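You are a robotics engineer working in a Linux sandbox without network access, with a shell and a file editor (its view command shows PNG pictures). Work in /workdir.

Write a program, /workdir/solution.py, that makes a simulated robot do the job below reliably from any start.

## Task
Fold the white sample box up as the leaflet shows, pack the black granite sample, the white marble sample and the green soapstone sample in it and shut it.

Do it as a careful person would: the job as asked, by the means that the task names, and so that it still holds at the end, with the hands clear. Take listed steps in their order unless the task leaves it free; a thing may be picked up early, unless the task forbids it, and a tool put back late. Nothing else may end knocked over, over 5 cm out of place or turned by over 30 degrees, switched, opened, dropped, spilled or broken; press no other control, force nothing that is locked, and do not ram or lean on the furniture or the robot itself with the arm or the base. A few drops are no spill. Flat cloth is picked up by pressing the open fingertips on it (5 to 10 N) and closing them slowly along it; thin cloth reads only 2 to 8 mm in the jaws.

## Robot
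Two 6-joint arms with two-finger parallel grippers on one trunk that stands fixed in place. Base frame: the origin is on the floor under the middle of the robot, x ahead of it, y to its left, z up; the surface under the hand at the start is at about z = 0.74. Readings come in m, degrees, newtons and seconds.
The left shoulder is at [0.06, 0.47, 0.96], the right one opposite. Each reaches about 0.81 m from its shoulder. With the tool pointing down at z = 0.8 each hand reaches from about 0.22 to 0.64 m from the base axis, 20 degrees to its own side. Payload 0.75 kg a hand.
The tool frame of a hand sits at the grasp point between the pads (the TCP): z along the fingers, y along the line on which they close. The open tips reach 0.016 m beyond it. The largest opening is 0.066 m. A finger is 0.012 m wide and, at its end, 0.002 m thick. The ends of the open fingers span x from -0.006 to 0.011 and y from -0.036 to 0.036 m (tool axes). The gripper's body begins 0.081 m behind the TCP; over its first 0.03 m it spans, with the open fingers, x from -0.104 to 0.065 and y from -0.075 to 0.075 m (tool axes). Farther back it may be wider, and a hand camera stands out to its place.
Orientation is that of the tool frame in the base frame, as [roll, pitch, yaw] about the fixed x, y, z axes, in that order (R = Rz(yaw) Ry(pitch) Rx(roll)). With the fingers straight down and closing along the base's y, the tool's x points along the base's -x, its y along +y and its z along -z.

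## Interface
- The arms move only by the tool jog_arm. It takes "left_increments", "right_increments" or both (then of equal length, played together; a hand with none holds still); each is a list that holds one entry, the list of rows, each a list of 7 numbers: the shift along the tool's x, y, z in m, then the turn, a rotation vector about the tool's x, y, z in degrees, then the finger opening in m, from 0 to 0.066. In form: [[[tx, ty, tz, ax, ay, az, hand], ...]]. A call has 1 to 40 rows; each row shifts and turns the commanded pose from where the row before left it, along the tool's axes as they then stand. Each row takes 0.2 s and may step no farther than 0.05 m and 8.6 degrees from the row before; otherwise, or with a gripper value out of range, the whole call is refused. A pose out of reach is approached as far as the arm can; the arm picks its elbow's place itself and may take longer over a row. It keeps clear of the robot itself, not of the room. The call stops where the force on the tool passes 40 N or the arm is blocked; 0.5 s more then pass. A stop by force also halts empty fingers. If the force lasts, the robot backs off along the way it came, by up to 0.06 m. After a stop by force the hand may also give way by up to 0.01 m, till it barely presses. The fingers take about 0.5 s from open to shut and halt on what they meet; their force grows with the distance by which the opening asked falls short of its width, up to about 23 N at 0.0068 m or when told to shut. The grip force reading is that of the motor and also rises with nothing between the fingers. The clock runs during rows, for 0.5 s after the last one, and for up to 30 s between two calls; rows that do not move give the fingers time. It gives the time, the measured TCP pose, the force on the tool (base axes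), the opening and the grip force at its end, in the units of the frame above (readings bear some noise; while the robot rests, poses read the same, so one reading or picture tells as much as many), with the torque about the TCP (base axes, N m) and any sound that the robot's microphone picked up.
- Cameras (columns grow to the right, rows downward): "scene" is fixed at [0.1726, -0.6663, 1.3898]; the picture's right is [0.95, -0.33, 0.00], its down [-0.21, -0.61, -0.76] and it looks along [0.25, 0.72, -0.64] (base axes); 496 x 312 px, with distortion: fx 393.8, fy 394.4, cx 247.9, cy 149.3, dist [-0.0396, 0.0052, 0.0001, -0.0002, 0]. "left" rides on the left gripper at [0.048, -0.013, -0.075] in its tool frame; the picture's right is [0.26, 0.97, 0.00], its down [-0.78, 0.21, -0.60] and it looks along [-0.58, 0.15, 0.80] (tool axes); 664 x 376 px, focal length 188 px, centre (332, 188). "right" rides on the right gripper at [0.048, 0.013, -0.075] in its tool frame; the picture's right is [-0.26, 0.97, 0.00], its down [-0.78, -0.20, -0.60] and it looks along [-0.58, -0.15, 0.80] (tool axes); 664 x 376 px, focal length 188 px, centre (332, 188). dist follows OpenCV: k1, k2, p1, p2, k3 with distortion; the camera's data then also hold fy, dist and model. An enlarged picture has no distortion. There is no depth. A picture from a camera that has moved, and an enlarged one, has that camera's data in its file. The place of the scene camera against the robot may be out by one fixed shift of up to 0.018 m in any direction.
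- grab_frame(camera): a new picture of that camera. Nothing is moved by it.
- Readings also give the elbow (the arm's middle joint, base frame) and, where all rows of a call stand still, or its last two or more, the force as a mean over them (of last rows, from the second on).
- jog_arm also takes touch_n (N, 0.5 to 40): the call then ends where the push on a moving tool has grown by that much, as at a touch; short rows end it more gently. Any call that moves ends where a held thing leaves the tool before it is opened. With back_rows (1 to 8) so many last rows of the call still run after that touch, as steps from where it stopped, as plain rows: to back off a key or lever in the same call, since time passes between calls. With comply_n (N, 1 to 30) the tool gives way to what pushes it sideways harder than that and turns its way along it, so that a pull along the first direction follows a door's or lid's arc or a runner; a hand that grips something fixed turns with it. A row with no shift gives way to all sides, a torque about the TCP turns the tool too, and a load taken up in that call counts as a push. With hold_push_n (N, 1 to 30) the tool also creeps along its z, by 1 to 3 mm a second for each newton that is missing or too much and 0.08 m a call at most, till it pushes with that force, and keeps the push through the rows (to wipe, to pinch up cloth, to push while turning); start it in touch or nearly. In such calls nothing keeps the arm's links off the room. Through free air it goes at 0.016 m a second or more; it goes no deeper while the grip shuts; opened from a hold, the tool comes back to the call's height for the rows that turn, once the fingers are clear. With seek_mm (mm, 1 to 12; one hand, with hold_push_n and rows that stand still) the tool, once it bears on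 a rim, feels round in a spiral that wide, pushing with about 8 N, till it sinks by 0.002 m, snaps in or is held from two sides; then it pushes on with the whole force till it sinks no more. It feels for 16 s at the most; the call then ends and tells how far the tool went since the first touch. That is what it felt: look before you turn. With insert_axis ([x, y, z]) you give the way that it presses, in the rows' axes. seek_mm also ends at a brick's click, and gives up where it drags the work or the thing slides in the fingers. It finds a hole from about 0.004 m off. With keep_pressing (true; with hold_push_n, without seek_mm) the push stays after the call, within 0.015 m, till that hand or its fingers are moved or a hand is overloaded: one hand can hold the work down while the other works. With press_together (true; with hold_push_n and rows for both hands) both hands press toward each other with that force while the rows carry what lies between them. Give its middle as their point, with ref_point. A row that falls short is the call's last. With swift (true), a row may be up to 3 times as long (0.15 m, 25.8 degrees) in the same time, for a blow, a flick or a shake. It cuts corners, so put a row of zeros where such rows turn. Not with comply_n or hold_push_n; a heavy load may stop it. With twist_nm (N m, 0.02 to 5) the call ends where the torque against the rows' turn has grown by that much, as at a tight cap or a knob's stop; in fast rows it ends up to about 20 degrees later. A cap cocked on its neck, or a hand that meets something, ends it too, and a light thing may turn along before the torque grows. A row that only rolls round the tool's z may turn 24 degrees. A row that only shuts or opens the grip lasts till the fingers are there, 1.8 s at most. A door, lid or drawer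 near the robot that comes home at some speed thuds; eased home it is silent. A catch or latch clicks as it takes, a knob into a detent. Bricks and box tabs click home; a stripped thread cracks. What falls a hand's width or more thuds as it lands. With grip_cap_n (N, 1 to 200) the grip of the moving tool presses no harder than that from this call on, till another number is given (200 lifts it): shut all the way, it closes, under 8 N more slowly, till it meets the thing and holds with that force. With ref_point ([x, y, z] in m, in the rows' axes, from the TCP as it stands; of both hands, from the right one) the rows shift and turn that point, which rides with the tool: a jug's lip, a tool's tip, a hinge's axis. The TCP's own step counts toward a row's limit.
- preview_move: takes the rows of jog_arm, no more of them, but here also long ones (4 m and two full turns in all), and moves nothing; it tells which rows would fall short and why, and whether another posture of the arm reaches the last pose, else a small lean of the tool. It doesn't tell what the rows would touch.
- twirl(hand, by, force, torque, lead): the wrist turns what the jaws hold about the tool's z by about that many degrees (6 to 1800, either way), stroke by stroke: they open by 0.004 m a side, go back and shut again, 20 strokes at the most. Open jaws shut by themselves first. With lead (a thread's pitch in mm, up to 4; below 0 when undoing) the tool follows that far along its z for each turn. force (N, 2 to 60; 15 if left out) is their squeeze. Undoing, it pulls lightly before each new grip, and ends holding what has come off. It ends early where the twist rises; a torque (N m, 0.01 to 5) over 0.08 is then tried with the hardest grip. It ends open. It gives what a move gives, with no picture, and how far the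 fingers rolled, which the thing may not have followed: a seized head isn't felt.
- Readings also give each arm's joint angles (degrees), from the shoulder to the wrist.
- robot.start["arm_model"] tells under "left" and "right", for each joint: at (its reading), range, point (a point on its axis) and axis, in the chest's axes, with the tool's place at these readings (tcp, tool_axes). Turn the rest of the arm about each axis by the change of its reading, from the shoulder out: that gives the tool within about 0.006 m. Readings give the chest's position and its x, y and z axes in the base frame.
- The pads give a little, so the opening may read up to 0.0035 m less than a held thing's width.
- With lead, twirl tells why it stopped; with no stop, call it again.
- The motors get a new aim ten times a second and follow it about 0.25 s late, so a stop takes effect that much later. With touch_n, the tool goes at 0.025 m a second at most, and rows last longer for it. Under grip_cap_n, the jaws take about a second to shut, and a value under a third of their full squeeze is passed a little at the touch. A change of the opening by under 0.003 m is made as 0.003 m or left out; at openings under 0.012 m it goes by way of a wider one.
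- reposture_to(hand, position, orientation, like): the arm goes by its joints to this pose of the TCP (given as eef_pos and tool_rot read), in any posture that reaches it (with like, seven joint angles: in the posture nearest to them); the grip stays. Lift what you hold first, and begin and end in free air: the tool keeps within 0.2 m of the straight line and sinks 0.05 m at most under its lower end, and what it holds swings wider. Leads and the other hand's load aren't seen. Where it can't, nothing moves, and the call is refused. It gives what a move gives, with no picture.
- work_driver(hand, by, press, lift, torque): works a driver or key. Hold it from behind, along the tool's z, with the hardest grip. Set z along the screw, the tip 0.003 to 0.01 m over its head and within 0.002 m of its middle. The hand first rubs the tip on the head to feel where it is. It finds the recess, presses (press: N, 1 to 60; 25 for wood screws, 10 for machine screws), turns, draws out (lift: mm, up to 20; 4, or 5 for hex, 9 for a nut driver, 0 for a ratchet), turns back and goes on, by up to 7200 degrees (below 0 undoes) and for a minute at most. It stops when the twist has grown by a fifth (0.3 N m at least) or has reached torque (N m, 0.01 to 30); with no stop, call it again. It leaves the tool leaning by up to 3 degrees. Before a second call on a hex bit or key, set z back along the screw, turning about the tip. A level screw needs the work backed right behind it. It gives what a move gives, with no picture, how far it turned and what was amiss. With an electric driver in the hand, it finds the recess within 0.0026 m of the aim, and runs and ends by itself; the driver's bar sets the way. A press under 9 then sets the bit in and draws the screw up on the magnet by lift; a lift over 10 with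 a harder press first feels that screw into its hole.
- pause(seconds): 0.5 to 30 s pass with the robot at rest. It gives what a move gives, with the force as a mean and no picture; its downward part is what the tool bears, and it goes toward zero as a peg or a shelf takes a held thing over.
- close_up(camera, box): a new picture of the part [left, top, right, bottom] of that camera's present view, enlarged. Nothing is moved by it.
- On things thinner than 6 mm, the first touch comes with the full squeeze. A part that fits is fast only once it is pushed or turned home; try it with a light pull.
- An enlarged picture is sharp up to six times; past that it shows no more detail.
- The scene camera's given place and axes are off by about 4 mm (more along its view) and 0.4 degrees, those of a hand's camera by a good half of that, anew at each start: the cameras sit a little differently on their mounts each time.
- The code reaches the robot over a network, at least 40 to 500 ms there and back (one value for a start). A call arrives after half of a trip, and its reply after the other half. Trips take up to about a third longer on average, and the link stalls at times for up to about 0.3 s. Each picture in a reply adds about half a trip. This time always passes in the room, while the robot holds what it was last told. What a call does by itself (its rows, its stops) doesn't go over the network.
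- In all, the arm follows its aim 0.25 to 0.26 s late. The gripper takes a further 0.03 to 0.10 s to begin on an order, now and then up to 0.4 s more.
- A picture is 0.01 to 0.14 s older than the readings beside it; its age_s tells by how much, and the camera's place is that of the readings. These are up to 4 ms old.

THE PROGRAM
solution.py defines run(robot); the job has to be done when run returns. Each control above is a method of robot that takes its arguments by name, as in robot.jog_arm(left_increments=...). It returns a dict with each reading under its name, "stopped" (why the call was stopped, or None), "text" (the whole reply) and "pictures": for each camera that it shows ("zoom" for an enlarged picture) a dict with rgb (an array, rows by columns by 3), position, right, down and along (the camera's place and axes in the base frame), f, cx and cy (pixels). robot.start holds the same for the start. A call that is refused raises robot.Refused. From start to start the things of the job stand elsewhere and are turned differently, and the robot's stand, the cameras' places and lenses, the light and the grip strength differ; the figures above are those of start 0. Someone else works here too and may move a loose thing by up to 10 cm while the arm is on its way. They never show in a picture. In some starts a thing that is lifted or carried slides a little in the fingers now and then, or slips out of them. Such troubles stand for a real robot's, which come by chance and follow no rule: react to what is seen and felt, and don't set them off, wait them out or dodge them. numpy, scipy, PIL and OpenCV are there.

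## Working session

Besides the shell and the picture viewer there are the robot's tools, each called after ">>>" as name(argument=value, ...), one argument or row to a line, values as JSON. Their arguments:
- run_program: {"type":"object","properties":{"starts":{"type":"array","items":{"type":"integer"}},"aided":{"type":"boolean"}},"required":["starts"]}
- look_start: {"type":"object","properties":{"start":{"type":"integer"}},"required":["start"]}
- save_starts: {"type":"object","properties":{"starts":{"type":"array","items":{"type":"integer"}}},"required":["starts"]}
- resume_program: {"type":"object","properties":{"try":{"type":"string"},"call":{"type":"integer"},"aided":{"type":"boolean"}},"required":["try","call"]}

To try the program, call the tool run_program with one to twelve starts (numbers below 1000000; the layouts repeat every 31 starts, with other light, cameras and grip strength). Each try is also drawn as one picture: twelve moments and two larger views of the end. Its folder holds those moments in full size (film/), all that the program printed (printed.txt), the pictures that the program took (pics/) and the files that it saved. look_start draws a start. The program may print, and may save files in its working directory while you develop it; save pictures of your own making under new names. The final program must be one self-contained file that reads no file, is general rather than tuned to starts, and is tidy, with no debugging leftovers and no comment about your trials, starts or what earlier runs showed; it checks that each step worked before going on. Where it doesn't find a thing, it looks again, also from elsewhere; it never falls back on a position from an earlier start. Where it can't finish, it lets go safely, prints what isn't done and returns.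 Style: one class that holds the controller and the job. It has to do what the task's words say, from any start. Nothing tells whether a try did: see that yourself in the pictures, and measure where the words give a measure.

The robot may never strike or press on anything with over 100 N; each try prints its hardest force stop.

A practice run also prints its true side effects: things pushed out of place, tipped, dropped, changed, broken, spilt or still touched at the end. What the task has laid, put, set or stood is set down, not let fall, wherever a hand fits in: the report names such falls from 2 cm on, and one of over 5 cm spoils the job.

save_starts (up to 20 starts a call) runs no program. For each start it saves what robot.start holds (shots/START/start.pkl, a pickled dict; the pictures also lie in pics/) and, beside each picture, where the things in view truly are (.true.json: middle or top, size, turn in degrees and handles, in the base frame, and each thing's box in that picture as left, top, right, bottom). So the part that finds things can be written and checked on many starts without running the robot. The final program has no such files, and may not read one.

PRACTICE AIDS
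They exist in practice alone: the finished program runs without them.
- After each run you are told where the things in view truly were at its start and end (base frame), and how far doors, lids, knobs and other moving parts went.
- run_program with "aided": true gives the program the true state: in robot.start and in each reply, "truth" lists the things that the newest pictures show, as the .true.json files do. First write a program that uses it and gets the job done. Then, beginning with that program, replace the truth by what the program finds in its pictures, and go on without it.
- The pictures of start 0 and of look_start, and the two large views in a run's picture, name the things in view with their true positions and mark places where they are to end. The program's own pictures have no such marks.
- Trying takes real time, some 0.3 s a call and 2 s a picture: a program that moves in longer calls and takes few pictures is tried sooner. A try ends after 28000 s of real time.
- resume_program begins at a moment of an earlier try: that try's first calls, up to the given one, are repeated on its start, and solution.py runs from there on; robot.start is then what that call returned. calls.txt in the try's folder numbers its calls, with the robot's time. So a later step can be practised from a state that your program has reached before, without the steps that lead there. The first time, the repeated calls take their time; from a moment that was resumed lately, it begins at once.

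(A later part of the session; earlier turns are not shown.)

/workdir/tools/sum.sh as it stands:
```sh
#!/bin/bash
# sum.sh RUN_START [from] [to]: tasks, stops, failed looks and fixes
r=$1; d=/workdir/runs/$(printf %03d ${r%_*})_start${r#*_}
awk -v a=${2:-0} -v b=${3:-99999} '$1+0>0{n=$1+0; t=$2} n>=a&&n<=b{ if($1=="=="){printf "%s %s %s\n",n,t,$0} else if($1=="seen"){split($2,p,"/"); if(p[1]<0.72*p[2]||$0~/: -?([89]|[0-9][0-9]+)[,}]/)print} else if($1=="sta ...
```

>>> run_program(
  starts=[17,19,21,22,23,25,27,28,30,12],
  aided=true,
)

```text
start 17: the program ran to its end; ended at 1233 s after 489 calls; force stops 1, the hardest at 40 N; side effects: none; picture: runs/057_start17/film.png
truly, at the start (base frame, m): white sample box middle [0.405, 0.047, 0.741], turned 157.0 degrees; black granite sample middle [0.562, 0.27, 0.749], turned 145.0 degrees; white sample box inside top [0.404, 0.046, 0.743], turned 157.0 degrees; white marble sample middle [0.573, 0.407, 0.749], turned -57.0 degrees; green soapstone sample middle [0.431, -0.325, 0.749], turned -50.0 degrees; white sample box inner wall middle [0.462, 0.181, 0.741], turned to 0.0 degrees (shut 90.0, open 0.0); white sample box wall top middle [0.452, 0.158, 0.741], turned to -0.0 degrees (shut 90.0, open 0.0); white sample box front wall middle [0.442, 0.134, 0.741], turned to -0.0 degrees (shut 90.0, open 0.0); white sample box right front ear middle [0.32, 0.189, 0.741], turned to -0.0 degrees (shut 90.0, open 0.0); white sample box right lid wing middle [0.218, -0.076, 0.741], turned to 0.0 degrees (shut 90.0, open 0.0); white sample box lid middle [0.333, -0.122, 0.741], turned to -0.0 degrees (shut 90.0, open 0.0); white sample box right back ear middle [0.245, 0.013, 0.741],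 turned to 0.0 degrees (shut 90.0, open 0.0); white sample box back wall middle [0.368, -0.04, 0.741], turned to -0.0 degrees (shut 90.0, open 0.0); white sample box right side middle [0.282, 0.1, 0.741], turned to 0.0 degrees (shut 90.0, open 0.0); white sample box lid flap middle [0.3, -0.199, 0.741], turned to 0.0 degrees (shut 90.0, open 0.0); white sample box left front ear middle [0.566, 0.084, 0.741], turned to -0.0 degrees (shut 90.0, open 0.0)
truly, at the end (base frame, m): white sample box inside top [0.398, 0.05, 0.743], turned -174.0 degrees; white sample box wall top middle [0.391, 0.119, 0.787], turned to 89.8 degrees (shut 90.0, open 0.0); white sample box front wall middle [0.39, 0.123, 0.764], turned to 89.3 degrees (shut 90.0, open 0.0); white sample box inner wall middle [0.391, 0.116, 0.764], turned to 89.3 degrees (shut 90.0, open 0.0); white sample box lid flap middle [0.392, 0.111, 0.764], turned to 85.1 degrees (shut 90.0, open 0.0); white sample box lid middle [0.399, 0.044, 0.784], turned to 94.5 degrees (shut 90.0, open 0.0); white sample box right side middle [0.287, 0.039, 0.764], turned to 89.8 degrees (shut 90.0, open 0.0); white sample box right lid wing middle [0.295, 0.035, 0.768], turned to 100.0 degrees (shut 90.0, open 0.0); white sample box back wall middle [0.406, -0.021, 0.764], turned to 87.4 degrees (shut 90.0, open 0.0); white sample box left side middle [0.509, 0.064, 0.764], turned to 89.7 degrees (shut 90.0, open 0.0)
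truly, parts that move: white sample box inner wall turns from 90 (shut) to 0 (open) degrees: 0 at the start, -0.1 to 109.9 on the way, 89.3 at the end; white sample box wall top turns from 90 (shut) to 0 (open) degrees: -0 at the start, -0 to 96.9 on the way, 89.8 at the end; white sample box front wall turns from 90 (shut) to 0 (open) degrees: -0 at the start, -0.1 to 91.2 on the way, 89.3 at the end; white sample box right front ear turns from 90 (shut) to 0 (open) degrees: -0 at the start, -44.9 to 168.4 on the way, 89.6 at the end; white sample box right lid wing turns from 90 (shut) to 0 (open) degrees: 0 at the start, 0 to 172 on the way, 100 at the end; white sample box lid turns from 90 (shut) to 0 (open) degrees: -0 at the start, -1.6 to 94.8 on the way, 94.5 at the end; white sample box right back ear turns from 90 (shut) to 0 (open) degrees: 0 at the start, -44.9 to 172 on the way, 93.2 at the end; white sample box back wall turns from 90 (shut) to 0 (open) degrees: -0 at the start, -0.4 to 90.7 on the way, 87.4 at the end
The box is folded, packed and shut.

start 19: the program ran to its end; ended at 1304 s after 463 calls; force stops 1, the hardest at 40 N; side effects: none; picture: runs/057_start19/film.png
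truly, at the start (base frame, m): white sample box middle [0.368, 0.119, 0.741], turned 159.0 degrees; black granite sample middle [0.442, 0.441, 0.749], turned -4.0 degrees; white sample box inside top [0.368, 0.117, 0.743], turned 159.0 degrees; white marble sample middle [0.642, 0.346, 0.749], turned -14.0 degrees; green soapstone sample middle [0.324, -0.306, 0.749], turned -70.0 degrees; white sample box lid middle [0.304, -0.053, 0.741], turned to -0.0 degrees (shut 90.0, open 0.0); white sample box inner wall middle [0.42, 0.255, 0.741], turned to -0.0 degrees (shut 90.0, open 0.0); white sample box right front ear middle [0.277, 0.257, 0.741], turned to -0.0 degrees (shut 90.0, open 0.0); white sample box wall top middle [0.411, 0.231, 0.741], turned to -0.0 degrees (shut 90.0, open 0.0); white sample box back wall middle [0.335, 0.031, 0.741], turned to -0.0 degrees (shut 90.0, open 0.0); white sample box lid flap middle [0.274, -0.132, 0.741], turned to 0.0 degrees (shut 90.0, open 0.0); white sample box right lid wing middle [0.187, -0.012, 0.741], turned to 0.0 degrees (shut 90.0, open 0.0); white sample box front wall middle [0.402, 0.207, 0.741], turned to -0.0 degrees (shut 90.0, open 0.0); white sample box right back ear middle [0.21, 0.078, 0.741], turned to 0.0 degrees (shut 90.0, open 0.0); white sample box left lid wing middle [0.419, -0.099, 0.741], turned to 0.0 degrees (shut 90.0, open 0.0); white sample box left back ear middle [0.461, -0.016, 0.741], turned to 0.0 degrees (shut 90.0, open 0.0)
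truly, at the end (base frame, m): white sample box inside top [0.399, 0.053, 0.743], turned -174.0 degrees; white sample box wall top middle [0.392, 0.123, 0.786], turned to 90.7 degrees (shut 90.0, open 0.0); white sample box front wall middle [0.391, 0.126, 0.764], turned to 89.3 degrees (shut 90.0, open 0.0); white sample box inner wall middle [0.392, 0.119, 0.764], turned to 88.4 degrees (shut 90.0, open 0.0); white sample box lid flap middle [0.393, 0.114, 0.762], turned to 84.5 degrees (shut 90.0, open 0.0); white sample box lid middle [0.4, 0.048, 0.783], turned to 95.2 degrees (shut 90.0, open 0.0); white sample box right side middle [0.288, 0.043, 0.764], turned to 89.8 degrees (shut 90.0, open 0.0); white sample box left side middle [0.51, 0.066, 0.764], turned to 89.7 degrees (shut 90.0, open 0.0); white sample box back wall middle [0.406, -0.018, 0.764], turned to 87.6 degrees (shut 90.0, open 0.0)
truly, parts that move: white sample box lid turns from 90 (shut) to 0 (open) degrees: -0 at the start, -1.7 to 95.2 on the way, 95.2 at the end; white sample box inner wall turns from 90 (shut) to 0 (open) degrees: -0 at the start, -0 to 101.7 on the way, 88.4 at the end; white sample box right front ear turns from 90 (shut) to 0 (open) degrees: -0 at the start, -47 to 164.6 on the way, 89.6 at the end; white sample box wall top turns from 90 (shut) to 0 (open) degrees: -0 at the start, -0 to 97.7 on the way, 90.7 at the end; white sample box back wall turns from 90 (shut) to 0 (open) degrees: -0 at the start, -0.2 to 90.8 on the way, 87.6 at the end; white sample box lid flap turns from 90 (shut) to 0 (open) degrees: 0 at the start, 0 to 133.4 on the way, 84.5 at the end; white sample box right lid wing turns from 90 (shut) to 0 (open) degrees: 0 at the start, 0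 to 172 on the way, 100.4 at the end; white sample box front wall turns from 90 (shut) to 0 (open) degrees: -0 at the start, -0.1 to 91.4 on the way, 89.3 at the end
The box is folded, packed and shut.

start 21: the program ran to its end; ended at 1284 s after 472 calls; force stops 3, the hardest at 40 N; side effects: sample box flap is still touched; picture: runs/057_start21/film.png
truly, at the start (base frame, m): white sample box middle [0.358, 0.124, 0.741], turned 151.0 degrees; black granite sample middle [0.479, 0.426, 0.749], turned -177.0 degrees; white sample box inside top [0.357, 0.122, 0.743], turned 151.0 degrees; white marble sample middle [0.345, 0.388, 0.749], turned -84.0 degrees; green soapstone sample middle [0.463, -0.277, 0.749], turned 31.0 degrees; white sample box lid middle [0.271, -0.037, 0.741], turned to -0.0 degrees (shut 90.0, open 0.0); white sample box back wall middle [0.313, 0.041, 0.741], turned to -0.0 degrees (shut 90.0, open 0.0); white sample box lid flap middle [0.23, -0.112, 0.741], turned to 0.0 degrees (shut 90.0, open 0.0); white sample box right lid wing middle [0.161, 0.019, 0.741], turned to 0.0 degrees (shut 90.0, open 0.0); white sample box left lid wing middle [0.378, -0.099, 0.741], turned to 0.0 degrees (shut 90.0, open 0.0); white sample box right back ear middle [0.196, 0.105, 0.741], turned to 0.0 degrees (shut 90.0, open 0.0); white sample box left back ear middle [0.431, -0.023, 0.741], turned to 0.0 degrees (shut 90.0, open 0.0); white sample box right front ear middle [0.287, 0.273, 0.741], turned to -0.0 degrees (shut 90.0, open 0.0); white sample box inner wall middle [0.428, 0.251, 0.741], turned to -0.0 degrees (shut 90.0, open 0.0); white sample box wall top middle [0.416, 0.229, 0.741], turned to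 -0.0 degrees (shut 90.0, open 0.0); white sample box front wall middle [0.403, 0.206, 0.741], turned to -0.0 degrees (shut 90.0, open 0.0)
truly, at the end (base frame, m): white sample box middle [0.351, 0.029, 0.742], turned 131.0 degrees; black granite sample middle [0.479, 0.426, 0.749], turned -177.0 degrees; white sample box inside top [0.35, 0.028, 0.744], turned 131.0 degrees; white marble sample middle [0.345, 0.388, 0.749], turned -84.0 degrees; green soapstone sample middle [0.463, -0.277, 0.749], turned 31.0 degrees; white sample box left lid wing middle [0.294, -0.186, 0.758], turned to 0.4 degrees (shut 90.0, open 0.0); white sample box right front ear middle [0.347, 0.141, 0.77], turned to 84.7 degrees (shut 90.0, open 0.0); white sample box inner wall middle [0.436, 0.103, 0.805], turned to 10.2 degrees (shut 90.0, open 0.0); white sample box right side middle [0.275, 0.116, 0.765], turned to 80.8 degrees (shut 90.0, open 0.0); white sample box wall top middle [0.427, 0.096, 0.782], turned to 3.7 degrees (shut 90.0, open 0.0); white sample box left back ear middle [0.354, -0.085, 0.765], turned to 79.5 degrees (shut 90.0, open 0.0); white sample box lid flap middle [0.152, -0.146, 0.769], turned to 0.3 degrees (shut 90.0, open 0.0); white sample box front wall middle [0.416, 0.086, 0.761], turned to 51.3 degrees (shut 90.0, open 0.0); white sample box lid middle [0.215, -0.091, 0.758], turned to -1.6 degrees (shut 90.0, open 0.0); white sample box right back ear middle [0.235, 0.048, 0.768], turned to 76.3 degrees (shut 90.0, open 0.0); white sample box left side middle [0.425, -0.055, 0.765], turned to 87.3 degrees (shut 90.0, open 0.0)
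truly, parts that move: white sample box lid turns from 90 (shut) to 0 (open) degrees: -0 at the start, -1.6 to 0.3 on the way, -1.6 at the end; white sample box back wall turns from 90 (shut) to 0 (open) degrees: -0 at the start, -0.3 to 19.2 on the way, 10 at the end; white sample box lid flap turns from 90 (shut) to 0 (open) degrees: 0 at the start, 0 to 0.3 on the way, 0.3 at the end; white sample box right lid wing turns from 90 (shut) to 0 (open) degrees: 0 at the start, 0 to 3.1 on the way, 2.2 at the end; white sample box left lid wing turns from 90 (shut) to 0 (open) degrees: 0 at the start, 0 to 0.5 on the way, 0.4 at the end; white sample box right back ear turns from 90 (shut) to 0 (open) degrees: 0 at the start, -40.5 to 149.9 on the way, 76.3 at the end; white sample box left back ear turns from 90 (shut) to 0 (open) degrees: 0 at the start, -78.3 to 156 on the way, 79.5 at the end; white sample box right front ear turns from 90 (shut) to 0 (open) degrees: -0 at the start, -40.6 to 166 on the way, 84.7 at the end
Not done: lock the front wall, fold the wings and the flap, pack the samples, shut the lid (failed to tuck the inner wall down).

start 22: the program ran to its end; ended at 1304 s after 461 calls; force stops 1, the hardest at 40 N; side effects: none; picture: runs/057_start22/film.png
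truly, at the start (base frame, m): white sample box middle [0.435, 0.043, 0.741], turned 162.0 degrees; black granite sample middle [0.296, 0.26, 0.749], turned 86.0 degrees; white sample box inside top [0.434, 0.041, 0.743], turned 162.0 degrees; white marble sample middle [0.408, 0.303, 0.749], turned 115.0 degrees; green soapstone sample middle [0.44, -0.349, 0.749], turned 155.0 degrees; white sample box right front ear middle [0.337, 0.176, 0.741], turned to -0.0 degrees (shut 90.0, open 0.0); white sample box inner wall middle [0.479, 0.181, 0.741], turned to 0.0 degrees (shut 90.0, open 0.0); white sample box wall top middle [0.472, 0.157, 0.741], turned to -0.0 degrees (shut 90.0, open 0.0); white sample box front wall middle [0.464, 0.132, 0.741], turned to -0.0 degrees (shut 90.0, open 0.0); white sample box right side middle [0.307, 0.084, 0.741], turned to 0.0 degrees (shut 90.0, open 0.0); white sample box right back ear middle [0.279, -0.005, 0.741], turned to 0.0 degrees (shut 90.0, open 0.0); white sample box right lid wing middle [0.26, -0.096, 0.741], turned to 0.0 degrees (shut 90.0, open 0.0); white sample box back wall middle [0.406, -0.047, 0.741], turned to -0.0 degrees (shut 90.0, open 0.0); white sample box lid middle [0.379, -0.132, 0.741], turned to -0.0 degrees (shut 90.0, open 0.0); white sample box lid flap middle [0.353, -0.212, 0.741], turned to 0.0 degrees (shut 90.0, open 0.0); white sample box left front ear middle [0.592, 0.094, 0.741], turned to -0.0 degrees (shut 90.0, open 0.0)
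truly, at the end (base frame, m): white sample box inside top [0.403, 0.05, 0.743], turned -180.0 degrees; white sample box wall top middle [0.402, 0.12, 0.787], turned to 89.3 degrees (shut 90.0, open 0.0); white sample box front wall middle [0.402, 0.123, 0.764], turned to 89.3 degrees (shut 90.0, open 0.0); white sample box inner wall middle [0.402, 0.116, 0.765], turned to 89.8 degrees (shut 90.0, open 0.0); white sample box lid middle [0.403, 0.044, 0.787], turned to 92.4 degrees (shut 90.0, open 0.0); white sample box right lid wing middle [0.299, 0.047, 0.77], turned to 100.3 degrees (shut 90.0, open 0.0); white sample box right side middle [0.291, 0.051, 0.764], turned to 89.7 degrees (shut 90.0, open 0.0); white sample box back wall middle [0.403, -0.021, 0.764], turned to 87.2 degrees (shut 90.0, open 0.0); white sample box left side middle [0.514, 0.052, 0.764], turned to 89.6 degrees (shut 90.0, open 0.0)
truly, parts that move: white sample box right front ear turns from 90 (shut) to 0 (open) degrees: -0 at the start, -47.1 to 172 on the way, 89.6 at the end; white sample box inner wall turns from 90 (shut) to 0 (open) degrees: 0 at the start, -0.1 to 108.8 on the way, 89.8 at the end; white sample box wall top turns from 90 (shut) to 0 (open) degrees: -0 at the start, -0 to 97.3 on the way, 89.3 at the end; white sample box front wall turns from 90 (shut) to 0 (open) degrees: -0 at the start, -0.1 to 91.9 on the way, 89.3 at the end; white sample box right side turns from 90 (shut) to 0 (open) degrees: 0 at the start, 0 to 150.3 on the way, 89.7 at the end; white sample box right back ear turns from 90 (shut) to 0 (open) degrees: 0 at the start, -47 to 172 on the way, 89.4 at the end; white sample box right lid wing turns from 90 (shut) to 0 (open) degrees: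 0 at the start, 0 to 172 on the way, 100.3 at the end; white sample box back wall turns from 90 (shut) to 0 (open) degrees: -0 at the start, -0.1 to 90.7 on the way, 87.2 at the end
The box is folded, packed and shut.

start 23: the program ran to its end; ended at 1380 s after 481 calls; force stops 1, the hardest at 40 N; side effects: none; picture: runs/057_start23/film.png
truly, at the start (base frame, m): white sample box middle [0.367, 0.036, 0.741], turned -160.0 degrees; black granite sample middle [0.38, 0.289, 0.749], turned 156.0 degrees; white sample box inside top [0.368, 0.035, 0.743], turned -160.0 degrees; white marble sample middle [0.496, 0.389, 0.749], turned -6.0 degrees; green soapstone sample middle [0.407, -0.339, 0.749], turned -49.0 degrees; white sample box right back ear middle [0.274, -0.098, 0.741], turned to 0.0 degrees (shut 90.0, open 0.0); white sample box left front ear middle [0.459, 0.173, 0.741], turned to -0.0 degrees (shut 90.0, open 0.0); white sample box right side middle [0.241, -0.01, 0.741], turned to 0.0 degrees (shut 90.0, open 0.0); white sample box inner wall middle [0.317, 0.173, 0.741], turned to 0.0 degrees (shut 90.0, open 0.0); white sample box back wall middle [0.4, -0.052, 0.741], turned to -0.0 degrees (shut 90.0, open 0.0); white sample box right lid wing middle [0.315, -0.181, 0.741], turned to 0.0 degrees (shut 90.0, open 0.0); white sample box wall top middle [0.325, 0.149, 0.741], turned to -0.0 degrees (shut 90.0, open 0.0); white sample box front wall middle [0.334, 0.125, 0.741], turned to -0.0 degrees (shut 90.0, open 0.0); white sample box lid middle [0.431, -0.136, 0.741], turned to -0.0 degrees (shut 90.0, open 0.0); white sample box right front ear middle [0.208, 0.081, 0.741], turned to -0.0 degrees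 (shut 90.0, open 0.0); white sample box left side middle [0.493, 0.083, 0.741], turned to 0.0 degrees (shut 90.0, open 0.0)
truly, at the end (base frame, m): white sample box inside top [0.4, 0.052, 0.743], turned -173.0 degrees; white sample box wall top middle [0.391, 0.122, 0.787], turned to 89.9 degrees (shut 90.0, open 0.0); white sample box front wall middle [0.391, 0.125, 0.764], turned to 89.3 degrees (shut 90.0, open 0.0); white sample box inner wall middle [0.391, 0.118, 0.764], turned to 89.1 degrees (shut 90.0, open 0.0); white sample box lid flap middle [0.392, 0.113, 0.762], turned to 84.2 degrees (shut 90.0, open 0.0); white sample box lid middle [0.4, 0.047, 0.783], turned to 95.4 degrees (shut 90.0, open 0.0); white sample box right side middle [0.289, 0.04, 0.764], turned to 89.9 degrees (shut 90.0, open 0.0); white sample box right lid wing middle [0.294, 0.036, 0.766], turned to 90.8 degrees (shut 90.0, open 0.0); white sample box back wall middle [0.408, -0.018, 0.764], turned to 87.4 degrees (shut 90.0, open 0.0); white sample box left side middle [0.51, 0.067, 0.764], turned to 89.7 degrees (shut 90.0, open 0.0)
truly, parts that move: white sample box right back ear turns from 90 (shut) to 0 (open) degrees: 0 at the start, -78.9 to 172 on the way, 89.4 at the end; white sample box left front ear turns from 90 (shut) to 0 (open) degrees: -0 at the start, -78.4 to 156.9 on the way, 89.6 at the end; white sample box right side turns from 90 (shut) to 0 (open) degrees: 0 at the start, 0 to 161.1 on the way, 89.9 at the end; white sample box inner wall turns from 90 (shut) to 0 (open) degrees: 0 at the start, 0 to 105.8 on the way, 89.1 at the end; white sample box back wall turns from 90 (shut) to 0 (open) degrees: -0 at the start, -0.6 to 90.8 on the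 way, 87.4 at the end; white sample box right lid wing turns from 90 (shut) to 0 (open) degrees: 0 at the start, 0 to 156.6 on the way, 90.8 at the end; white sample box wall top turns from 90 (shut) to 0 (open) degrees: -0 at the start, -0 to 96.9 on the way, 89.9 at the end; white sample box front wall turns from 90 (shut) to 0 (open) degrees: -0 at the start, -0.1 to 92 on the way, 89.3 at the end
The box is folded, packed and shut.

start 25: the program ran to its end; ended at 1560 s after 548 calls; force stops 3, the hardest at 40 N; side effects: none; picture: runs/057_start25/film.png
truly, at the start (base frame, m): white sample box middle [0.363, 0.059, 0.741], turned -148.0 degrees; black granite sample middle [0.333, 0.413, 0.749], turned -127.0 degrees; white sample box inside top [0.363, 0.057, 0.743], turned -148.0 degrees; white marble sample middle [0.454, 0.331, 0.749], turned -11.0 degrees; green soapstone sample middle [0.3, -0.342, 0.749], turned 180.0 degrees; white sample box right side middle [0.248, -0.011, 0.741], turned to 0.0 degrees (shut 90.0, open 0.0); white sample box right back ear middle [0.297, -0.091, 0.741], turned to 0.0 degrees (shut 90.0, open 0.0); white sample box left front ear middle [0.426, 0.211, 0.741], turned to -0.0 degrees (shut 90.0, open 0.0); white sample box back wall middle [0.412, -0.022, 0.741], turned to -0.0 degrees (shut 90.0, open 0.0); white sample box right front ear middle [0.198, 0.071, 0.741], turned to -0.0 degrees (shut 90.0, open 0.0); white sample box inner wall middle [0.286, 0.183, 0.741], turned to 0.0 degrees (shut 90.0, open 0.0); white sample box right lid wing middle [0.354, -0.165, 0.741], turned to 0.0 degrees (shut 90.0, open 0.0); white sample box front wall middle [0.313, 0.139, 0.741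], turned to -0.0 degrees (shut 90.0, open 0.0); white sample box wall top middle [0.3, 0.161, 0.741], turned to -0.0 degrees (shut 90.0, open 0.0); white sample box lid middle [0.458, -0.097, 0.741], turned to -0.0 degrees (shut 90.0, open 0.0); white sample box left side middle [0.477, 0.129, 0.741], turned to 0.0 degrees (shut 90.0, open 0.0)
truly, at the end (base frame, m): white sample box inside top [0.403, 0.05, 0.743], turned 180.0 degrees; white sample box wall top middle [0.403, 0.12, 0.787], turned to 80.7 degrees (shut 90.0, open 0.0); white sample box front wall middle [0.403, 0.124, 0.764], turned to 89.4 degrees (shut 90.0, open 0.0); white sample box inner wall middle [0.403, 0.117, 0.766], turned to 98.3 degrees (shut 90.0, open 0.0); white sample box lid flap middle [0.403, 0.112, 0.762], turned to 84.3 degrees (shut 90.0, open 0.0); white sample box right side middle [0.291, 0.053, 0.764], turned to 89.7 degrees (shut 90.0, open 0.0); white sample box lid middle [0.403, 0.045, 0.783], turned to 95.3 degrees (shut 90.0, open 0.0); white sample box back wall middle [0.402, -0.021, 0.764], turned to 87.5 degrees (shut 90.0, open 0.0); white sample box left side middle [0.514, 0.051, 0.764], turned to 89.7 degrees (shut 90.0, open 0.0)
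truly, parts that move: white sample box right side turns from 90 (shut) to 0 (open) degrees: 0 at the start, 0 to 150.3 on the way, 89.7 at the end; white sample box right back ear turns from 90 (shut) to 0 (open) degrees: 0 at the start, -44.7 to 172 on the way, 89.4 at the end; white sample box left front ear turns from 90 (shut) to 0 (open) degrees: -0 at the start, -78.1 to 161.4 on the way, 89.6 at the end; white sample box back wall turns from 90 (shut) to 0 (open) degrees: -0 at the start, -0.2 to 90.8 on the way, 87.5 at the end; white sample box right front ear turns from 90 (shut) to 0 (open) degrees: -0 at the start, -44.7 to 172 on the way, 89.6 at the end; white sample box inner wall turns from 90 (shut) to 0 (open) degrees: 0 at the start, -0.1 to 110.3 on the way, 98.3 at the end; white sample box right lid wing turns from 90 (shut) to 0 (open) degrees: 0 at the start, 0 to 172 on the way, 99.2 at the end; white sample box front wall turns from 90 (shut) to 0 (open) degrees: -0 at the start, -0.1 to 91.4 on the way, 89.4 at the end
The box is folded, packed and shut.

start 27: the program ran to its end; ended at 1540 s after 511 calls; force stops 1, the hardest at 40 N; side effects: none; picture: runs/057_start27/film.png
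truly, at the start (base frame, m): white sample box middle [0.442, 0.13, 0.741], turned 173.0 degrees; black granite sample middle [0.345, 0.429, 0.749], turned -80.0 degrees; white sample box inside top [0.442, 0.128, 0.743], turned 173.0 degrees; white marble sample middle [0.473, 0.453, 0.749], turned -103.0 degrees; green soapstone sample middle [0.317, -0.305, 0.749], turned -23.0 degrees; white sample box right front ear middle [0.32, 0.241, 0.741], turned to -0.0 degrees (shut 90.0, open 0.0); white sample box inner wall middle [0.459, 0.274, 0.741], turned to 0.0 degrees (shut 90.0, open 0.0); white sample box wall top middle [0.456, 0.249, 0.741], turned to -0.0 degrees (shut 90.0, open 0.0); white sample box front wall middle [0.453, 0.223, 0.741], turned to -0.0 degrees (shut 90.0, open 0.0); white sample box right lid wing middle [0.298, -0.041, 0.741], turned to 0.0 degrees (shut 90.0, open 0.0); white sample box right back ear middle [0.298, 0.052, 0.741], turned to 0.0 degrees (shut 90.0, open 0.0); white sample box right side middle [0.309, 0.145, 0.741], turned to 0.0 degrees (shut 90.0, open 0.0); white sample box lid middle [0.421, -0.052, 0.741], turned to -0.0 degrees (shut 90.0, open 0.0); white sample box back wall middle [0.431, 0.036, 0.741], turned to -0.0 degrees (shut 90.0, open 0.0); white sample box lid flap middle [0.411, -0.136, 0.741], turned to 0.0 degrees (shut 90.0, open 0.0); white sample box left front ear middle [0.587, 0.21, 0.741], turned to -0.0 degrees (shut 90.0, open 0.0)
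truly, at the end (base frame, m): white sample box inside top [0.405, 0.042, 0.743], turned 179.0 degrees; white sample box wall top middle [0.405, 0.112, 0.786], turned to 91.0 degrees (shut 90.0, open 0.0); white sample box front wall middle [0.405, 0.115, 0.764], turned to 89.3 degrees (shut 90.0, open 0.0); white sample box inner wall middle [0.405, 0.108, 0.764], turned to 88.1 degrees (shut 90.0, open 0.0); white sample box right lid wing middle [0.301, 0.04, 0.77], turned to 100.3 degrees (shut 90.0, open 0.0); white sample box lid middle [0.405, 0.037, 0.787], turned to 92.3 degrees (shut 90.0, open 0.0); white sample box right side middle [0.293, 0.045, 0.764], turned to 89.4 degrees (shut 90.0, open 0.0); white sample box back wall middle [0.404, -0.029, 0.764], turned to 87.5 degrees (shut 90.0, open 0.0); white sample box left side middle [0.516, 0.042, 0.764], turned to 89.4 degrees (shut 90.0, open 0.0)
truly, parts that move: white sample box right front ear turns from 90 (shut) to 0 (open) degrees: -0 at the start, -77.2 to 169.6 on the way, 89.6 at the end; white sample box inner wall turns from 90 (shut) to 0 (open) degrees: 0 at the start, 0 to 108.7 on the way, 88.1 at the end; white sample box wall top turns from 90 (shut) to 0 (open) degrees: -0 at the start, -0 to 96.9 on the way, 91 at the end; white sample box front wall turns from 90 (shut) to 0 (open) degrees: -0 at the start, -0.1 to 91.5 on the way, 89.3 at the end; white sample box right lid wing turns from 90 (shut) to 0 (open) degrees: 0 at the start, 0 to 172 on the way, 100.3 at the end; white sample box right back ear turns from 90 (shut) to 0 (open) degrees: 0 at the start, -77.2 to 172 on the way, 92.3 at the end; white sample box right side turns from 90 (shut) to 0 (open) degrees: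 0 at the start, 0 to 160.4 on the way, 89.4 at the end; white sample box lid turns from 90 (shut) to 0 (open) degrees: -0 at the start, -1.5 to 92.3 on the way, 92.3 at the end
The box is folded, packed and shut.

start 28: the program ran to its end; ended at 1221 s after 485 calls; force stops 1, the hardest at 40 N; side effects: none; picture: runs/057_start28/film.png
truly, at the start (base frame, m): white sample box middle [0.41, 0.053, 0.741], turned 164.0 degrees; black granite sample middle [0.391, 0.321, 0.749], turned -93.0 degrees; white sample box inside top [0.41, 0.051, 0.743], turned 164.0 degrees; white marble sample middle [0.498, 0.381, 0.749], turned -33.0 degrees; green soapstone sample middle [0.378, -0.28, 0.749], turned 163.0 degrees; white sample box right lid wing middle [0.239, -0.091, 0.741], turned to 0.0 degrees (shut 90.0, open 0.0); white sample box right back ear middle [0.256, 0.0, 0.741], turned to 0.0 degrees (shut 90.0, open 0.0); white sample box back wall middle [0.384, -0.038, 0.741], turned to -0.0 degrees (shut 90.0, open 0.0); white sample box lid middle [0.359, -0.123, 0.741], turned to -0.0 degrees (shut 90.0, open 0.0); white sample box right front ear middle [0.309, 0.183, 0.741], turned to -0.0 degrees (shut 90.0, open 0.0); white sample box inner wall middle [0.451, 0.192, 0.741], turned to 0.0 degrees (shut 90.0, open 0.0); white sample box wall top middle [0.444, 0.168, 0.741], turned to -0.0 degrees (shut 90.0, open 0.0); white sample box right side middle [0.281, 0.09, 0.741], turned to 0.0 degrees (shut 90.0, open 0.0); white sample box lid flap middle [0.336, -0.205, 0.741], turned to 0.0 degrees (shut 90.0, open 0.0); white sample box front wall middle [0.437, 0.143, 0.741], turned to -0.0 degrees (shut 90.0, open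 0.0); white sample box left lid wing middle [0.477, -0.161, 0.741], turned to 0.0 degrees (shut 90.0, open 0.0)
truly, at the end (base frame, m): white sample box inside top [0.444, 0.049, 0.743], turned -159.0 degrees; white sample box wall top middle [0.419, 0.114, 0.787], turned to 89.2 degrees (shut 90.0, open 0.0); white sample box front wall middle [0.418, 0.117, 0.764], turned to 89.3 degrees (shut 90.0, open 0.0); white sample box inner wall middle [0.421, 0.111, 0.765], turned to 89.9 degrees (shut 90.0, open 0.0); white sample box lid flap middle [0.422, 0.106, 0.762], turned to 84.2 degrees (shut 90.0, open 0.0); white sample box right back ear middle [0.387, -0.044, 0.764], turned to 89.4 degrees (shut 90.0, open 0.0); white sample box lid middle [0.446, 0.044, 0.783], turned to 95.4 degrees (shut 90.0, open 0.0); white sample box right side middle [0.339, 0.011, 0.764], turned to 89.7 degrees (shut 90.0, open 0.0); white sample box right lid wing middle [0.348, 0.008, 0.766], turned to 99.1 degrees (shut 90.0, open 0.0); white sample box left side middle [0.548, 0.09, 0.764], turned to 89.7 degrees (shut 90.0, open 0.0); white sample box back wall middle [0.469, -0.018, 0.764], turned to 87.4 degrees (shut 90.0, open 0.0)
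truly, parts that move: white sample box right lid wing turns from 90 (shut) to 0 (open) degrees: 0 at the start, 0 to 172 on the way, 99.1 at the end; white sample box right back ear turns from 90 (shut) to 0 (open) degrees: 0 at the start, -41.2 to 172 on the way, 89.4 at the end; white sample box back wall turns from 90 (shut) to 0 (open) degrees: -0 at the start, -0.2 to 90.7 on the way, 87.4 at the end; white sample box lid turns from 90 (shut) to 0 (open) degrees: -0 at the start, -1.8 to 95.4 on the way, 95.4 at the end; white sample box right front ear turns from 90 (shut) to 0 (open) degrees: -0 at the start, -41.3 to 96 on the way, 89.8 at the end; white sample box inner wall turns from 90 (shut) to 0 (open) degrees: 0 at the start, 0 to 109.2 on the way, 89.9 at the end; white sample box wall top turns from 90 (shut) to 0 (open) degrees: -0 at the start, -0 to 96.8 on the way, 89.2 at the end; white sample box right side turns from 90 (shut) to 0 (open) degrees: 0 at the start, 0 to 149.3 on the way, 89.7 at the end
The box is folded, packed and shut.

start 30: the program ran to its end; ended at 978 s after 406 calls; force stops 1, the hardest at 40 N; side effects: none; picture: runs/057_start30/film.png
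truly, at the start (base frame, m): white sample box middle [0.351, -0.037, 0.741], turned 29.0 degrees; black granite sample middle [0.375, 0.397, 0.749], turned -90.0 degrees; white sample box inside top [0.35, -0.036, 0.743], turned 29.0 degrees; white marble sample middle [0.437, 0.307, 0.749], turned -132.0 degrees; green soapstone sample middle [0.362, -0.36, 0.749], turned -14.0 degrees; white sample box right lid wing middle [0.368, 0.186, 0.741], turned to 0.0 degrees (shut 90.0, open 0.0); white sample box right back ear middle [0.422, 0.11, 0.741], turned to 0.0 degrees (shut 90.0, open 0.0); white sample box left side middle [0.234, -0.103, 0.741], turned to 0.0 degrees (shut 90.0, open 0.0); white sample box lid middle [0.261, 0.123, 0.741], turned to -0.0 degrees (shut 90.0, open 0.0); white sample box lid flap middle [0.219, 0.196, 0.741], turned to 0.0 degrees (shut 90.0, open 0.0); white sample box left back ear middle [0.188, -0.021, 0.741], turned to 0.0 degrees (shut 90.0, open 0.0); white sample box back wall middle [0.305, 0.045, 0.741], turned to -0.0 degrees (shut 90.0, open 0.0); white sample box left front ear middle [0.282, -0.187, 0.741], turned to -0.0 degrees (shut 90.0, open 0.0); white sample box front wall middle [0.397, -0.119, 0.741], turned to -0.0 degrees (shut 90.0, open 0.0); white sample box wall top middle [0.41, -0.142, 0.741], turned to -0.0 degrees (shut 90.0, open 0.0); white sample box right side middle [0.468, 0.029, 0.741], turned to 0.0 degrees (shut 90.0, open 0.0)
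truly, at the end (base frame, m): white sample box middle [0.421, -0.043, 0.742], turned 16.0 degrees; black granite sample middle [0.375, 0.397, 0.749], turned -90.0 degrees; white sample box inside top [0.42, -0.042, 0.743], turned 16.0 degrees; white marble sample middle [0.437, 0.307, 0.749], turned -132.0 degrees; green soapstone sample middle [0.362, -0.36, 0.749], turned -14.0 degrees; white sample box lid flap middle [0.348, 0.215, 0.742], turned to -0.0 degrees (shut 90.0, open 0.0); white sample box left front ear middle [0.357, -0.133, 0.767], turned to 87.9 degrees (shut 90.0, open 0.0); white sample box wall top middle [0.448, -0.138, 0.78], turned to 52.6 degrees (shut 90.0, open 0.0); white sample box lid middle [0.371, 0.133, 0.742], turned to -0.1 degrees (shut 90.0, open 0.0); white sample box inner wall middle [0.441, -0.116, 0.789], turned to 62.3 degrees (shut 90.0, open 0.0); white sample box front wall middle [0.444, -0.126, 0.759], turned to 52.0 degrees (shut 90.0, open 0.0); white sample box right lid wing middle [0.49, 0.169, 0.742], turned to 0.0 degrees (shut 90.0, open 0.0); white sample box left lid wing middle [0.251, 0.102, 0.742], turned to 1.2 degrees (shut 90.0, open 0.0); white sample box left side middle [0.311, -0.074, 0.764], turned to 84.2 degrees (shut 90.0, open 0.0); white sample box back wall middle [0.395, 0.048, 0.742], turned to 0.1 degrees (shut 90.0, open 0.0); white sample box right front ear middle [0.521, -0.088, 0.765], turned to 85.3 degrees (shut 90.0, open 0.0)
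truly, parts that move: white sample box right lid wing turns from 90 (shut) to 0 (open) degrees: 0 at the start, 0 to 0 on the way, 0 at the end; white sample box right back ear turns from 90 (shut) to 0 (open) degrees: 0 at the start, -58.7 to 149.3 on the way, 74.8 at the end; white sample box left side turns from 90 (shut) to 0 (open) degrees: 0 at the start, 0 to 150.6 on the way, 84.2 at the end; white sample box lid turns from 90 (shut) to 0 (open) degrees: -0 at the start, -0.3 to 0.1 on the way, -0.1 at the end; white sample box lid flap turns from 90 (shut) to 0 (open) degrees: 0 at the start, 0 to 0 on the way, -0 at the end; white sample box left back ear turns from 90 (shut) to 0 (open) degrees: 0 at the start, -42.5 to 158.5 on the way, 80.8 at the end; white sample box back wall turns from 90 (shut) to 0 (open) degrees: -0 at the start, -0.4 to 0.5 on the way, 0.1 at the end; white sample box left front ear turns from 90 (shut) to 0 (open) degrees: -0 at the start, -42.4 to 172 on the way, 87.9 at the end
Not done: lock the front wall, fold the wings and the flap, pack the samples, shut the lid (failed to tuck the inner wall down).

start 12: the program ran to its end; ended at 1341 s after 557 calls; force stops 1, the hardest at 40 N; side effects: none; picture: runs/057_start12/film.png
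truly, at the start (base frame, m): white sample box middle [0.39, 0.095, 0.741], turned 156.0 degrees; black granite sample middle [0.523, 0.269, 0.749], turned -42.0 degrees; white sample box inside top [0.389, 0.093, 0.743], turned 156.0 degrees; white marble sample middle [0.372, 0.442, 0.749], turned 45.0 degrees; green soapstone sample middle [0.37, -0.454, 0.749], turned 88.0 degrees; white sample box back wall middle [0.352, 0.008, 0.741], turned to -0.0 degrees (shut 90.0, open 0.0); white sample box lid middle [0.317, -0.073, 0.741], turned to -0.0 degrees (shut 90.0, open 0.0); white sample box left lid wing middle [0.429, -0.126, 0.741], turned to 0.0 degrees (shut 90.0, open 0.0); white sample box left back ear middle [0.475, -0.045, 0.741], turned to 0.0 degrees (shut 90.0, open 0.0); white sample box lid flap middle [0.283, -0.151, 0.741], turned to 0.0 degrees (shut 90.0, open 0.0); white sample box right lid wing middle [0.202, -0.026, 0.741], turned to 0.0 degrees (shut 90.0, open 0.0); white sample box right back ear middle [0.23, 0.063, 0.741], turned to 0.0 degrees (shut 90.0, open 0.0); white sample box left side middle [0.513, 0.041, 0.741], turned to 0.0 degrees (shut 90.0, open 0.0); white sample box inner wall middle [0.448, 0.228, 0.741], turned to 0.0 degrees (shut 90.0, open 0.0); white sample box right side middle [0.267, 0.148, 0.741], turned to 0.0 degrees (shut 90.0, open 0.0); white sample box wall top middle [0.438, 0.205, 0.741], turned to -0.0 degrees (shut 90.0, open 0.0)
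truly, at the end (base frame, m): white sample box inside top [0.382, 0.001, 0.743], turned -167.0 degrees; white sample box wall top middle [0.366, 0.069, 0.787], turned to 89.3 degrees (shut 90.0, open 0.0); white sample box front wall middle [0.366, 0.072, 0.764], turned to 89.3 degrees (shut 90.0, open 0.0); white sample box inner wall middle [0.367, 0.065, 0.765], turned to 89.8 degrees (shut 90.0, open 0.0); white sample box back wall middle [0.398, -0.068, 0.764], turned to 87.4 degrees (shut 90.0, open 0.0); white sample box lid flap middle [0.368, 0.061, 0.762], turned to 84.1 degrees (shut 90.0, open 0.0); white sample box right side middle [0.273, -0.022, 0.764], turned to 89.7 degrees (shut 90.0, open 0.0); white sample box lid middle [0.383, -0.005, 0.783], turned to 95.4 degrees (shut 90.0, open 0.0); white sample box left side middle [0.49, 0.027, 0.764], turned to 89.7 degrees (shut 90.0, open 0.0)
truly, parts that move: white sample box back wall turns from 90 (shut) to 0 (open) degrees: -0 at the start, -0.5 to 90.6 on the way, 87.4 at the end; white sample box lid turns from 90 (shut) to 0 (open) degrees: -0 at the start, -1.7 to 95.4 on the way, 95.4 at the end; white sample box left lid wing turns from 90 (shut) to 0 (open) degrees: 0 at the start, 0 to 172 on the way, 100 at the end; white sample box left back ear turns from 90 (shut) to 0 (open) degrees: 0 at the start, -78.9 to 172 on the way, 89.4 at the end; white sample box lid flap turns from 90 (shut) to 0 (open) degrees: 0 at the start, 0 to 107.8 on the way, 84.1 at the end; white sample box right lid wing turns from 90 (shut) to 0 (open) degrees: 0 at the start, 0 to 172 on the way, 98.8 at the end; white sample box right back ear turns from 90 (shut) to 0 (open) degrees: 0 at the start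, -54.8 to 172 on the way, 89.4 at the end; white sample box left side turns from 90 (shut) to 0 (open) degrees: 0 at the start, 0 to 161 on the way, 89.7 at the end
The box is folded, packed and shut.
```

```bash
cd /workdir; bash tools/sum.sh 57_21 | cut -c1-330 | head -40; echo; bash tools/sum.sh 57_30 | cut -c1-330 | head -30
```

```text
 stone err [-5.5 8. 0. ] 1
 stone err [-4.5 3.5 0. ] 0
 stone err [1.5 6.5 0. ] 1
 stone err [1. 4. 0.] 0
 stone err [4. 4.5 0. ] 1
16 t44 sideL 0; 37 t98 sideL 1;
49 press L tip -118,-28,16 miss 3,-3,-1 F 10,-2,2 g48.1 sideL=13.7 box 348,132,154 !! right force at 40 N
70 t174 == place the box 0;
 station [349.2 136.5 154.3] [400. 100. 145.] -13.11 1.72
82 t211 sideR 0;
104 hook L tip 68,1,22 miss 0,1,12 F 3,-1,4 g20.3 sideR=149.3 front earR=-40.6 back earR=-40.5 box 396,102,145 !! left force at 40 N
114 t276 == place the box 0; 115 t279 front earR 0; 129 t337 front earL 0; 144 t376 back earL 0; 159 t410 back earR 0;
 station [398.9 102.1 144.3] [460. 150. 159.] -8.55 0.59
182 t475 inner 0; 209 t538 == tuck the inner wall down 0;
 station [456.4 149. 158.7] [420. 50. 145.] -3.23 2.68
 seen 21/189 v36 [81.7 58. 16.4] {front: -10, top: 45, inner: 62, sideR: 14, front earL: -6}
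 seen 16/206 v36 [73.7 47.3 18. ] {front: 8, top: 43, inner: 11, sideR: 15, front earR: -92, front earL: -124, back earL: 6}
 seen 27/114 v36 [21.2 18.9 0.1] {front: -4, top: 42, inner: 66, sideR: 4, front earL: -6}
 seen 55/150 v36 [26.3 19. -0.2] {top: 36, inner: 4, sideR: 12, front earR: -103, front earL: -126, back earL: 4}
 seen 10/179 v37 [74.3 57.9 18. ] {top: 53, inner: 46, sideR: 9, front earL: -6}
 seen 5/160 v37 [68.6 61.1 17.3] {top: 58, inner: 45, sideL: 4, front earL: -6, back earL: -8}
 seen 81/95 v37 [ 4.9 2.7 -0.2] {top: 55, inner: 45, sideR: 9, front earL: -6}
259 t666 == tuck the inner wall down 1;
 seen 70/131 v38 [ 4. 1.4 -0.2] {front: -3, top: 55, inner: 46, front earL: -6}
 seen 11/89 v39 [112.4 93.3 -0.1] {top: 55, inner: 45, sideR: 9, front earL: -6}
 seen 14/94 v39 [111.1 93.3 0.1] {top: 55, inner: 45, sideR: 9, back earR: -19, front earL: -6, back earL: 10}
 seen 136/172 v40 [ 4.7 1.4 -0.4] {top: 57, inner: 47, front earL: -6}
 seen 141/174 v40 [ 4.6 1.2 -0.4] {top: 57, inner: 47, front earL: -6}
 seen 29/35 v41 [ 6.2 3.1 -0.5] {top: 57, inner: 46, front earL: -6}
 seen 18/39 v42 [ 8.2 6.3 -1. ] {top: 56, inner: 46, sideL: -5, front earL: -8}
 seen 49/63 v43 [4.8 7.2 0. ] {top: 56, inner: 46, front earR: -3, front earL: -7}
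288 nudge L tip -27,-72,11 miss -2,-7,5 F 2,1,-0 g18.6 front=71.9 top=5.6 inner=11.8 front earR=88.3 front earL=88.4 !! left held thing left the tool; the commanded pose 
297 travel R tip 50,45,90 miss 299,-180,-124 F 8,-10,-3 g49.6 front=72.4 back=1.5 box 352,-8,125 tilt2 !! right hand out of reach, approached as far as the arm can: row 5
 seen 72/162 v44 [11.2 8.2 0.6] {front: -6, top: 47, inner: 42, front earL: -7}
 seen 80/144 v44 [10.6 12.6 0.4] {front: -51, top: 24, inner: 16, sideR: 6, front earR: -87, back earR: -72, sideL: -8, front earL: -80, back earL: -47}
 seen 52/173 v44 [43. 32.5 0.4] {front: 9, top: 53, inner: 46, sideR: 5, sideL: -3, front earL: -7}
 seen 76/167 v44 [40. 28.9 0.4] {front: -28, top: 44, inner: 37, sideR: 3, front earR: -85, back earR: -79, sideL: -4, front earL: -7, back earL: -85}
 seen 56/76 v45 [3.8 5.8 1. ] {front: -11, top: 54, inner: 47, sideR: 4, front earL: -7}
309 t790 == tuck the inner wall down 2;
 seen 42/47 v46 [1.6 3. 0.4] {front: -12, top: 57, inner: 50, sideR: 5, front earL: -8}

 stone err [-9.5 -0.5 0. ] 2
 stone err [-7. -0. 0.] 1
 stone err [-5. 5. 0.] 0
 stone err [-3. 3.5 0. ] 0
 stone err [3.5 1. 0. ] 2
16 t40 sideR 0; 46 t112 == place the box 0;
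 station [349.6 -31.9 31.7] [400. -50. 35.] -4.06 1.74
58 t147 sideL 0;
82 hook R tip -70,0,20 miss -2,0,9 F 1,0,4 g20.0 sideL=150.6 front earL=-42.4 back earL=-42.5 box 402,-52,34 !! right force at 40 N
92 t216 == place the box 0;
 station [400.4 -45.9 34.2] [420. -50. 7.] -2.20 3.08
103 t264 front earR 0; 116 t295 front earL 0; 132 t343 back earL 0; 147 t389 back earR 0; 159 t422 inner 0; 188 t491 == tuck the inner wall down 0;
 station [423. -55.6 7.8] [420. -50. 21.] 2.69 2.72
225 nudge R tip 19,-66,8 miss -1,1,1 F 6,3,2 g11.8 front=89.7 top=70.0 inner=107.1 box 420,-52,19 !! right held thing left the tool; the commanded pose is now the measure
238 t605 == tuck the inner wall down 1;
260 follow R tip 19,-67,12 miss -1,-4,5 F -5,-0,1 g28.0 front=88.5 top=72.7 inner=93.4 front earL=89.5 box 420,-53,19 !! right held thing left the tool; the commanded pos
270 t675 == tuck the inner wall down 2;
 seen 28/49 v39 [11. 1.2 1. ] {sideR: -3, front earR: 3}
292 follow R tip 17,-66,12 miss 2,-3,4 F 13,6,-1 g27.2 front=88.5 top=72.7 inner=93.6 box 418,-48,18 !! right held thing left the tool; the commanded pose is now the meas
302 t746 == tuck the inner wall down 3;
324 follow R tip 17,-69,11 miss 1,-6,4 F 11,5,-1 g27.8 front=88.5 top=73.7 inner=92.6 front earR=89.5 box 422,-46,18 !! right held thing left the tool; the commanded pose
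334 t818 == tuck the inner wall down 4;
356 follow R tip 22,-69,12 miss 2,-6,5 F 3,2,0 g27.5 front=88.6 top=74.0 inner=92.6 box 422,-45,17 !! right held thing left the tool; the commanded pose is now the measur
 seen 140/146 v49 [ 1.8 2.2 -0.1] {top: 11, inner: -10}
366 t888 == tuck the inner wall down 5;
 seen 122/124 v50 [ 2.2 2.4 -0. ] {top: 9, inner: -9}
 seen 38/44 v51 [ 3.2 1.4 -0.2] {top: 9, inner: -9, sideR: -5}
 seen 65/74 v52 [ 1.1 -0.2 -0.2] {top: 9, inner: -9, sideR: -3}
389 follow R tip 21,-69,9 miss 1,-6,2 F 3,2,0 g27.8 front=88.6 top=72.5 inner=94.4 front earR=89.5 box 421,-44,16 !! right held thing left the tool; the commanded pose is
END {front: 52.0, top: 52.6, inner: 62.3, back: 0.1, lid: -0.1, flap: -0.0, front earR: 85.3, wingR: 0.0, sideL: 84.2, front earL: 87.9, wingL: 1.2} cpu 148
```

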